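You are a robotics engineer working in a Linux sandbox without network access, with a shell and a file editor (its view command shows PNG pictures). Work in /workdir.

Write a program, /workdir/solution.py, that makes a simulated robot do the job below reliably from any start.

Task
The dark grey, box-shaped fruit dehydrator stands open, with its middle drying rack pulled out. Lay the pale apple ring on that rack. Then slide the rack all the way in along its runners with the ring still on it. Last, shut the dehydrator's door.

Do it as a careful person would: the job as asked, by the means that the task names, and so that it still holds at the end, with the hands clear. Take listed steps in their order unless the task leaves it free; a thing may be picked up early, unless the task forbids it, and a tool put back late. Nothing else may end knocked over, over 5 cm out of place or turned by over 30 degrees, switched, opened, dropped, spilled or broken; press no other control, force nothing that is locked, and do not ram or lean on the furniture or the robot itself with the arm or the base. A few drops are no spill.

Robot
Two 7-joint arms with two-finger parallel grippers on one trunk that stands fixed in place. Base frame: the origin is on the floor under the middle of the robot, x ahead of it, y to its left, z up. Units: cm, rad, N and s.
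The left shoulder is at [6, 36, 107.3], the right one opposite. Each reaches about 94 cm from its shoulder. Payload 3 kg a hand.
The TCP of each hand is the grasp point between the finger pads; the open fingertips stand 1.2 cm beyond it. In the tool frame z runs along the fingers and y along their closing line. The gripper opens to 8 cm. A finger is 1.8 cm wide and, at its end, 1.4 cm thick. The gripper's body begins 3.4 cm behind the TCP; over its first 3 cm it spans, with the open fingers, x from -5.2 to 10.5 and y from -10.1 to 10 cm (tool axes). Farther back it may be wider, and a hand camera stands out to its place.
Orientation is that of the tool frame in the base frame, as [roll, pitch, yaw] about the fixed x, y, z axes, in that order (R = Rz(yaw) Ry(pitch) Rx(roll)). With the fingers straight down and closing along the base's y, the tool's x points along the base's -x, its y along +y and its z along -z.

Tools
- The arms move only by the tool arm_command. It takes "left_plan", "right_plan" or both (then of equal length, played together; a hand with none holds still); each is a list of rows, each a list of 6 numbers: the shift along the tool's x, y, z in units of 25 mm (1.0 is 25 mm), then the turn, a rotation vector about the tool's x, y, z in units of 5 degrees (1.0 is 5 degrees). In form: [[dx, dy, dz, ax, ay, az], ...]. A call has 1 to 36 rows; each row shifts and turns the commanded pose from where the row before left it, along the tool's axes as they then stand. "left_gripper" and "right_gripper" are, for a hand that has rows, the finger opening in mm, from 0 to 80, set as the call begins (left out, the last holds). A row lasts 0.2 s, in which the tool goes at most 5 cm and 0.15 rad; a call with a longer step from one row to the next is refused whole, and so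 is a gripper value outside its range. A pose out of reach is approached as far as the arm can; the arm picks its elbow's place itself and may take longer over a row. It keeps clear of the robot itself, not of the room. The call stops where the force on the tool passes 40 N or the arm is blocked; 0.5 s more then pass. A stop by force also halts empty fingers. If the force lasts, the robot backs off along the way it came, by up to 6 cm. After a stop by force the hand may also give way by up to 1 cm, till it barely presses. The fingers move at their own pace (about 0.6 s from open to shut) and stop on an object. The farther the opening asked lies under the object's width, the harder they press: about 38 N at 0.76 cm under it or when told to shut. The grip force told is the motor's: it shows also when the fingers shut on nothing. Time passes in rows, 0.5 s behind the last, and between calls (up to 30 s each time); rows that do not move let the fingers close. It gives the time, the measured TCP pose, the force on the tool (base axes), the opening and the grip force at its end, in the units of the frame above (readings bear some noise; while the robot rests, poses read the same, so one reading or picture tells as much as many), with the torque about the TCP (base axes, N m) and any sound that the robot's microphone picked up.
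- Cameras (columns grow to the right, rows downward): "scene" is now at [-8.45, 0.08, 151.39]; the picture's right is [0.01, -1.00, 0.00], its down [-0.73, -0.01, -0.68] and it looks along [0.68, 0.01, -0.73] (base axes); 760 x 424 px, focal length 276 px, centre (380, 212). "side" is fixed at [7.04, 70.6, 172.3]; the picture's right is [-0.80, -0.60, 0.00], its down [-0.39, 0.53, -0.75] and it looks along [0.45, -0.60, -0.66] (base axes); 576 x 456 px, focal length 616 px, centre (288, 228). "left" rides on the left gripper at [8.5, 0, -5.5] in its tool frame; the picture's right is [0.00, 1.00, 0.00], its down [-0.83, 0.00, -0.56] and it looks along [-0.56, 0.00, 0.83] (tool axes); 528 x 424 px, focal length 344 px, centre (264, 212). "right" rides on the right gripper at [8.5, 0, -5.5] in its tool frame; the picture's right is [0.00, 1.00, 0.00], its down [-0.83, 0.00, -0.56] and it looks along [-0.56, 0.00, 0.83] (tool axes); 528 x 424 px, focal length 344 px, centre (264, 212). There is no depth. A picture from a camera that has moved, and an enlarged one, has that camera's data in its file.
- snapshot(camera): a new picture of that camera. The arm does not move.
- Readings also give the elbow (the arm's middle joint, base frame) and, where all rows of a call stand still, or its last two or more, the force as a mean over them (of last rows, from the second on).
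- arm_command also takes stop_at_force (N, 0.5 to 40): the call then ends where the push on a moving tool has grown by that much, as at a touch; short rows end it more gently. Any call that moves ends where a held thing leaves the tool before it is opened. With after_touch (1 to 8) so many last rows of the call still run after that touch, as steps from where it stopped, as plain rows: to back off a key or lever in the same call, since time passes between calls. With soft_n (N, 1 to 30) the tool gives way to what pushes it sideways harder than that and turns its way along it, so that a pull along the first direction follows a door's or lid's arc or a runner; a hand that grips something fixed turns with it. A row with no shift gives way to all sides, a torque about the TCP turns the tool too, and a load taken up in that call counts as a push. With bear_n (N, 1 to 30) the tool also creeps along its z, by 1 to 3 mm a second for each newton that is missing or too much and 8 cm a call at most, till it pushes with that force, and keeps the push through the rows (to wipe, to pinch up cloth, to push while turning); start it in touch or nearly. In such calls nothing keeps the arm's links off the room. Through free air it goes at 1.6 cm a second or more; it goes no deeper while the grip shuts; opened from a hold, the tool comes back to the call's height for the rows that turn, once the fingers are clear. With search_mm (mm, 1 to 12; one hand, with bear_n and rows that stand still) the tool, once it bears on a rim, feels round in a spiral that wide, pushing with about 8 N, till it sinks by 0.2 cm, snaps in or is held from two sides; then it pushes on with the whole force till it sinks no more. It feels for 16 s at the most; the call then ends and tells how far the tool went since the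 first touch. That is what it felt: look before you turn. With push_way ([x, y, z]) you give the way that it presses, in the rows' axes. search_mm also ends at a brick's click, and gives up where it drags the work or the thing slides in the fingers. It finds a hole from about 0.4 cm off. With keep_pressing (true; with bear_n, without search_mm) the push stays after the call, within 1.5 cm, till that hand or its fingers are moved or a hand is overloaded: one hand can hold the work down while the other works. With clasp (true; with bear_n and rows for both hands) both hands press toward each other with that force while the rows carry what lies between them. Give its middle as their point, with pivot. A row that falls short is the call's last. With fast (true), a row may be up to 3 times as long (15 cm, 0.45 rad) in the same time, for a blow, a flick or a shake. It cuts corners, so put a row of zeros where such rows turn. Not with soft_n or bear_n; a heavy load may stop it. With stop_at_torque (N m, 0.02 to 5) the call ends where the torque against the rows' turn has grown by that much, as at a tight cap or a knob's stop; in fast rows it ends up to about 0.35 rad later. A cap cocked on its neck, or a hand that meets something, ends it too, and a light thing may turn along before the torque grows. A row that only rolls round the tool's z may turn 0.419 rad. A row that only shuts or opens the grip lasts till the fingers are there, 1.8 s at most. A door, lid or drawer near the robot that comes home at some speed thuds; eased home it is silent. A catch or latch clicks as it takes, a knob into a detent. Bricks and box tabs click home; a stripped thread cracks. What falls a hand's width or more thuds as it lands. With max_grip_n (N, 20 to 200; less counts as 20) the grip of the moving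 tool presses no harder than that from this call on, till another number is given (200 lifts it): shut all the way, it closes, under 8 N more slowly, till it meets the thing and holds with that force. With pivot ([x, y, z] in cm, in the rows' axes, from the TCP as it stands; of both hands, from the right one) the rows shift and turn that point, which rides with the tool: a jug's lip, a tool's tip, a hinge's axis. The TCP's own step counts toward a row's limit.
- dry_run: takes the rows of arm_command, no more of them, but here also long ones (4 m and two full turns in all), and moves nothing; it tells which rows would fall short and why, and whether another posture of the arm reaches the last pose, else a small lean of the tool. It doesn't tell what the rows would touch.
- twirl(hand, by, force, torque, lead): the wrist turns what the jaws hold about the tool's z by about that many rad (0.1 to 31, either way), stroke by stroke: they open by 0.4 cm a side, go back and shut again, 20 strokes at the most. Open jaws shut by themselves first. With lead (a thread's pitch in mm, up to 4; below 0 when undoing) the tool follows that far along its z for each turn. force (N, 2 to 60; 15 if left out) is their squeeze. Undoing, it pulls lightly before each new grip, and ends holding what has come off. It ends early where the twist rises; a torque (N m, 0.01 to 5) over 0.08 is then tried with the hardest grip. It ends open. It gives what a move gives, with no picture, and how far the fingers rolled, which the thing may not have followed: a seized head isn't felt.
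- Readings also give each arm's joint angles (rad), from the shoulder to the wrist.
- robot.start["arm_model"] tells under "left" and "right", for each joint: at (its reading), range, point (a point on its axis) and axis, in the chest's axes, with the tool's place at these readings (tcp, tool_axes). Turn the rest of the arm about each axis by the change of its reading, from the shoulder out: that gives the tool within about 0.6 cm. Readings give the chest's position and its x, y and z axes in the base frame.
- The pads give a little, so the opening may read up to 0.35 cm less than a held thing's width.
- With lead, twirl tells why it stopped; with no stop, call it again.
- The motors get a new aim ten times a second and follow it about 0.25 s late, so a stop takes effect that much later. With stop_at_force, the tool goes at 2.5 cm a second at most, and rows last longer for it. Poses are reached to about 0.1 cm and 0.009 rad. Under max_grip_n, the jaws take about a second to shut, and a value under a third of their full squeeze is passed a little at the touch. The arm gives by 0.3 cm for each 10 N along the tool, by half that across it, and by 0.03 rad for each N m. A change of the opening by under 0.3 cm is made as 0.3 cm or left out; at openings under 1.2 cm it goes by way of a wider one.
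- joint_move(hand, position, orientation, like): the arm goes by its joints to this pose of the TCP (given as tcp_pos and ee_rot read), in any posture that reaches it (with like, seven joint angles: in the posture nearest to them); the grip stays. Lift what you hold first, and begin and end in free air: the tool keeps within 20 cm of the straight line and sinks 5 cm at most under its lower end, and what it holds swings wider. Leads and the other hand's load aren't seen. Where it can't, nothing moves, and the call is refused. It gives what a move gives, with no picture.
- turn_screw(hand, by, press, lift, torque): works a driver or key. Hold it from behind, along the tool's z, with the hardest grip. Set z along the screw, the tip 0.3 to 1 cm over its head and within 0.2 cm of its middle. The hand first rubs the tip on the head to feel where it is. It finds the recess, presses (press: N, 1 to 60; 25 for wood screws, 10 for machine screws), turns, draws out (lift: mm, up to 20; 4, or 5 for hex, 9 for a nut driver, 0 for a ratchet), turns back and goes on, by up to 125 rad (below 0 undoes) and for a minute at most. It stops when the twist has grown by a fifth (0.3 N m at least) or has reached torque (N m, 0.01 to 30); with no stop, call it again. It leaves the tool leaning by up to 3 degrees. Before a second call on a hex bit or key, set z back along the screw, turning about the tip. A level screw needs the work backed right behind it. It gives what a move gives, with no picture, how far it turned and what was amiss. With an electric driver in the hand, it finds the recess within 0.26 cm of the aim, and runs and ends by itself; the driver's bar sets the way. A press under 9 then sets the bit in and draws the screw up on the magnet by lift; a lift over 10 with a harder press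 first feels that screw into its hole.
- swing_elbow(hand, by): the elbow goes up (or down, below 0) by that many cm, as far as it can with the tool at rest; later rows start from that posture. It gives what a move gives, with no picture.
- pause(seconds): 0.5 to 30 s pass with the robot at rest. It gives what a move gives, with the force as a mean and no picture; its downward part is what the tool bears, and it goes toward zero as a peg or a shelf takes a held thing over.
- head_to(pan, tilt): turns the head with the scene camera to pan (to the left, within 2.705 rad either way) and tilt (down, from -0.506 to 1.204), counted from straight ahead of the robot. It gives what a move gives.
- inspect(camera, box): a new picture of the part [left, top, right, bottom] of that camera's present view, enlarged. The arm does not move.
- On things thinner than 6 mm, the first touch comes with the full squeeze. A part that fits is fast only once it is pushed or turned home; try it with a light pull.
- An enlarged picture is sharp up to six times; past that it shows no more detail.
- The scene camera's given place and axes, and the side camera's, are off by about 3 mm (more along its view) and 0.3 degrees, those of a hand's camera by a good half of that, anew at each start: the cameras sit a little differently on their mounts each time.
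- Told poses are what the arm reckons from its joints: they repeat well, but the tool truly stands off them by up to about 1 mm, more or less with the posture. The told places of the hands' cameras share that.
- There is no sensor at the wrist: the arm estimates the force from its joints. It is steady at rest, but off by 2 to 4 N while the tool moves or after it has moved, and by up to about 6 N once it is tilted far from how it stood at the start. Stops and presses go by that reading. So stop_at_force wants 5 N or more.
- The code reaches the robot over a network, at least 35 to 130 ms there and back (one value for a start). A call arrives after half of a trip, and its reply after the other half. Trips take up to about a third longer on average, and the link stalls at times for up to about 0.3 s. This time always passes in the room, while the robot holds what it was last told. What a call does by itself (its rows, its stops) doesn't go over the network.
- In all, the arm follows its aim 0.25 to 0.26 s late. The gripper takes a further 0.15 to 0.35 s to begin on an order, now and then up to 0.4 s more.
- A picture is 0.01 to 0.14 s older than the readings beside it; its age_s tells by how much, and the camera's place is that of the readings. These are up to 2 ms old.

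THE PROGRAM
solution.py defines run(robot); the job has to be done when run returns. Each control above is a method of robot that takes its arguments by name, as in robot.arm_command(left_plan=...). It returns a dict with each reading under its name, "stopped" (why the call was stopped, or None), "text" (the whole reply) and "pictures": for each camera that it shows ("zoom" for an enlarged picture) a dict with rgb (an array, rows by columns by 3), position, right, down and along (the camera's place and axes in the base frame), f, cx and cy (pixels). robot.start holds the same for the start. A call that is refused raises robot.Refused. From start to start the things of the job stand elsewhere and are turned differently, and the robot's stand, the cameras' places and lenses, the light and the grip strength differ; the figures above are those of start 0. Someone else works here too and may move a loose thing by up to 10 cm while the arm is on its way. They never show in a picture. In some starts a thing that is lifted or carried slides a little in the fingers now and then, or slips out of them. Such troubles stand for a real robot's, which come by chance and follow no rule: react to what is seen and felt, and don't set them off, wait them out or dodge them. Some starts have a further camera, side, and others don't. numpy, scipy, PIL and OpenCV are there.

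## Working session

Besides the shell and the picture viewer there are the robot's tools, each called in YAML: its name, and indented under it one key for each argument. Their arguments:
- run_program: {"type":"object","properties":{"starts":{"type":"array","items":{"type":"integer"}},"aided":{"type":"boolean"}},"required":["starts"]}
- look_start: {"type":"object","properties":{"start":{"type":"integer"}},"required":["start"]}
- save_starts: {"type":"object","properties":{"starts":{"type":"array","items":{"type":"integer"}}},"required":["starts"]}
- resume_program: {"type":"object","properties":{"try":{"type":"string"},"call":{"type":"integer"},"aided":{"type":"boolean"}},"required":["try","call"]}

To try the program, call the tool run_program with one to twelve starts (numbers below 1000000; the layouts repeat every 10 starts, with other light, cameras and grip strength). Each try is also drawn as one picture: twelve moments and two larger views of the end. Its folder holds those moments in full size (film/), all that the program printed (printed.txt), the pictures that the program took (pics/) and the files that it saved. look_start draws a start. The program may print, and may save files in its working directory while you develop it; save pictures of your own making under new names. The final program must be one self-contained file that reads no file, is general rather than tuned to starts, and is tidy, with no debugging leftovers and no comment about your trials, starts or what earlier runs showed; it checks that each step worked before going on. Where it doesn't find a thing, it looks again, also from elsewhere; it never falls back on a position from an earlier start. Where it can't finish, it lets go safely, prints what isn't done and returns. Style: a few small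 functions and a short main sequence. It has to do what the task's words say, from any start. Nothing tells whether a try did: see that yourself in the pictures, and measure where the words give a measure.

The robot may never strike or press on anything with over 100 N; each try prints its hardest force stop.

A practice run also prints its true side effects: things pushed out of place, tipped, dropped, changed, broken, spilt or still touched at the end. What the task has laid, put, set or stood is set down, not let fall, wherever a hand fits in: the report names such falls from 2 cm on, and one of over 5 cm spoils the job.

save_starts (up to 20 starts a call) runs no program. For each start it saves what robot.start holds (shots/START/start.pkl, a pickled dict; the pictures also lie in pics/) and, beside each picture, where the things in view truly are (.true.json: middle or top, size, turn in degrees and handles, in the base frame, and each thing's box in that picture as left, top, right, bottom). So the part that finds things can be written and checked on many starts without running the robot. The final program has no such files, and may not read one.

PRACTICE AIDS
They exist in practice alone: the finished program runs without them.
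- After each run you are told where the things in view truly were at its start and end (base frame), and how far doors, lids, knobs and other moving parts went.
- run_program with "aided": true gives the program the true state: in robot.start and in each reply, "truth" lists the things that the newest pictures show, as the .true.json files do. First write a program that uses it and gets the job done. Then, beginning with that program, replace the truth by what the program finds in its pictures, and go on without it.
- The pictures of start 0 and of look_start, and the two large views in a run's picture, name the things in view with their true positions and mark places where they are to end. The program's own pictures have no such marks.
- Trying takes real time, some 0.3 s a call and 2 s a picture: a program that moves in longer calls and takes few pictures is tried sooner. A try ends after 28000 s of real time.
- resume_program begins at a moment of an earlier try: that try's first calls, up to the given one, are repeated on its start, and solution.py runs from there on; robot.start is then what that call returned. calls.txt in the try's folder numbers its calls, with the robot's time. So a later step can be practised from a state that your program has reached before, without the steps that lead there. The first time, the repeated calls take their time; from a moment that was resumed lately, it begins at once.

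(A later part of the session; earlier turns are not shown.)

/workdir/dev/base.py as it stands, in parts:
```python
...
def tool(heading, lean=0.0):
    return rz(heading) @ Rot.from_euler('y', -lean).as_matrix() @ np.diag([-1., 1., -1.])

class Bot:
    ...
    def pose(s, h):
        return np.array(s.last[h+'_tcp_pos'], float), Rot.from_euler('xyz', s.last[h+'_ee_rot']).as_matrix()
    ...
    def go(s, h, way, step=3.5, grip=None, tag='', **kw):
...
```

View /workdir/runs/002_start0/film.png

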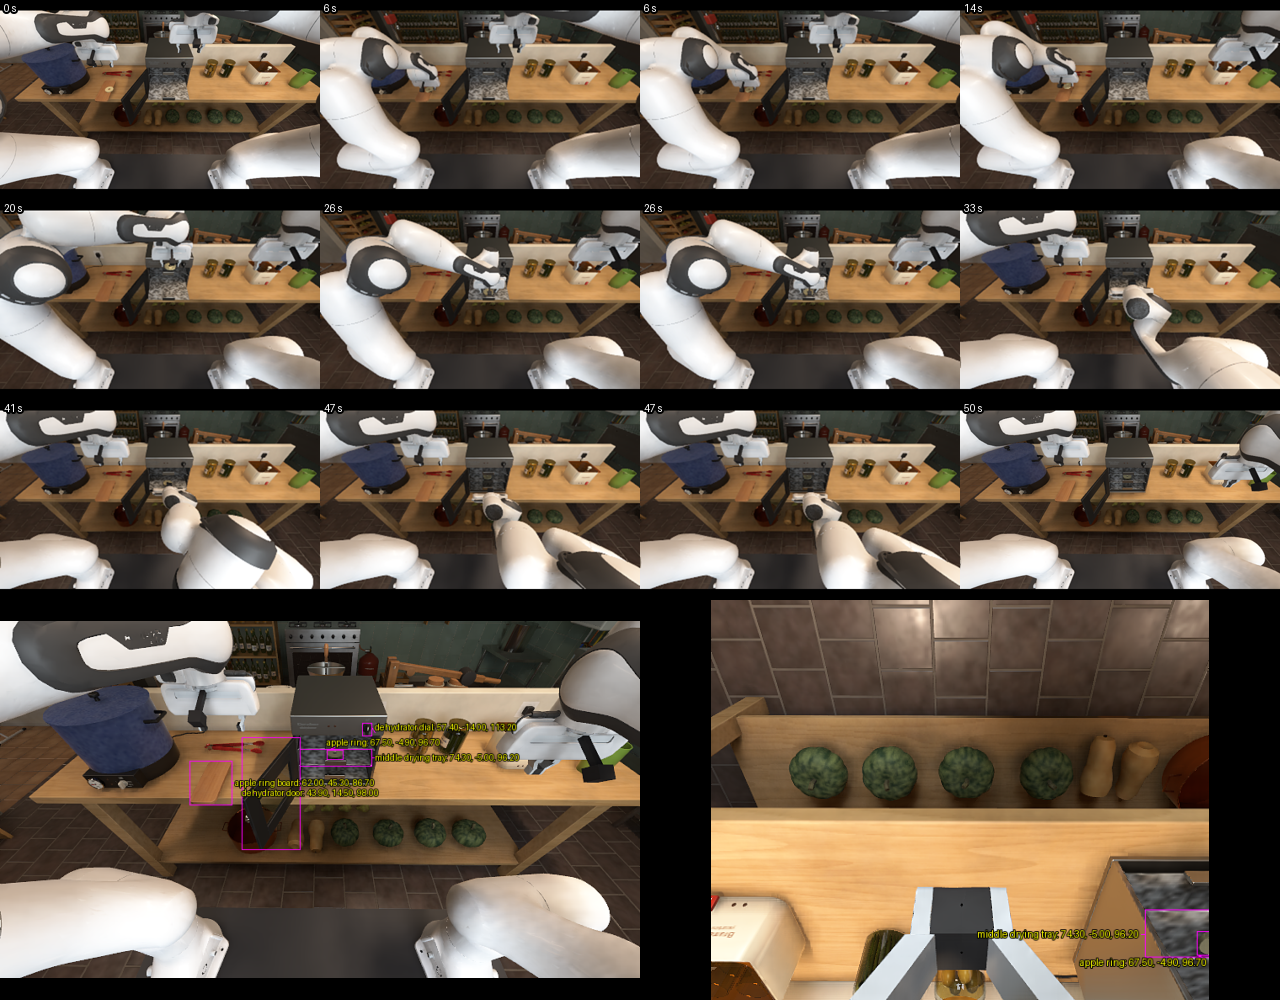

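View /workdir/runs/002_start0/pics/001_zoom.png

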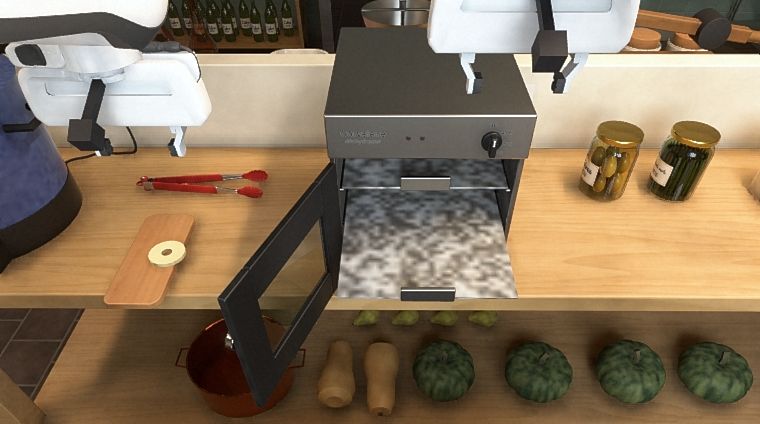

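View /workdir/runs/002_start0/film/07_33s.png

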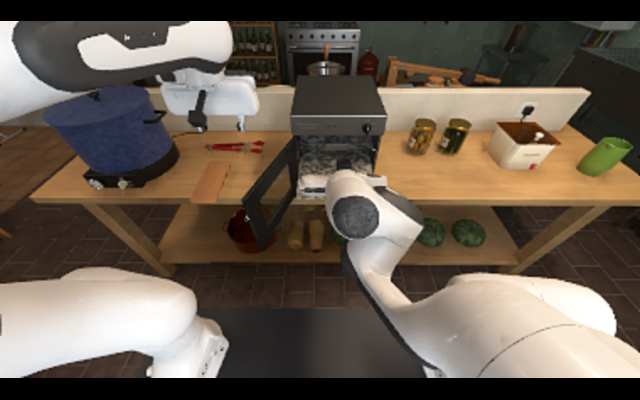

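```bash
cd /workdir; cat > dev/a2.py <<'E'
def truth(rep, name, key):
    for t in rep['truth']:
        if t['name'] == name and key in t: return t
def project(c, P):
    d = np.asarray(P) - c['position']; zc = d @ c['along']
    return np.stack([c['cx'] + c['f']*(d @ c['right'])/zc, c['cy'] + c['f']*(d @ c['down'])/zc], -1)
def run(robot):
    b = Bot(robot); s = robot.start; pics = {}
    ring = np.array(truth(s, 'apple ring', 'centre')['centre'])
    tray = truth(s, 'middle drying tray', 'handles'); door = truth(s, 'dehydrator door', 'pivot')
    u = -np.array(tray['axis']); u /= np.linalg.norm(u); yaw = np.arctan2(u[1], u[0]); v = np.array([-u[1], u[0], 0]); z = np.array([0,0,1.])
    H = np.array(door['pivot']); H[2] = 0
    O = H - 15*v
    pics['truth'] = dict(O=O, yaw=yaw, ring=ring)
    def W(a, c, h): return O + a*u + c*v + h*z
    def snap(cam, tag):
        r = robot.snapshot(camera=cam); pics[tag] = r['pictures'][cam]; return pics[tag]
    try:
        for h, sg in (('left', 1), ('right', -1)):
            p, R = b.pose(h)
            b.go(h, [(np.array([p[0], p[1], 130]), R), (np.array([32, sg*50, 130.]), tool(0))], tag='park')
        r = robot.head_to(pan=0.0, tilt=0.7); print(list(r), list(r['pictures']))
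        c = r['pictures'].get('scene') or snap('scene', 'wide'); pics['wide'] = c
        px = project(c, W(-5, 5, 100)); w = 45*c['f']/np.linalg.norm(W(-5,5,100)-c['position'])
        r = robot.inspect(camera='scene', box=[int(px[0]-w*1.2), int(max(0,px[1]-w*.7)), int(px[0]+w*1.2), int(px[1]+w*.7)]); pics['zoom'] = r['pictures']['zoom']
        b.go('right', [(W(-30, -5, 130), tool(yaw, 0.2))], tag='view'); snap('right', 'front')
        b.go('right', [(np.array([32, -50, 130.]), tool(0))], tag='park')
        b.go('left', [(np.r_[ring[:2], 130]-12*u, tool(yaw))], tag='view'); snap('left', 'ringfar')
        b.go('left', [(np.r_[ring[:2], 122], tool(yaw))], tag='view'); snap('left', 'ringabove')
    finally:
        pickle.dump(pics, open('pics.pkl', 'wb'))
E
cat dev/base.py dev/a2.py > solution.py
```

```text
(no output)
```

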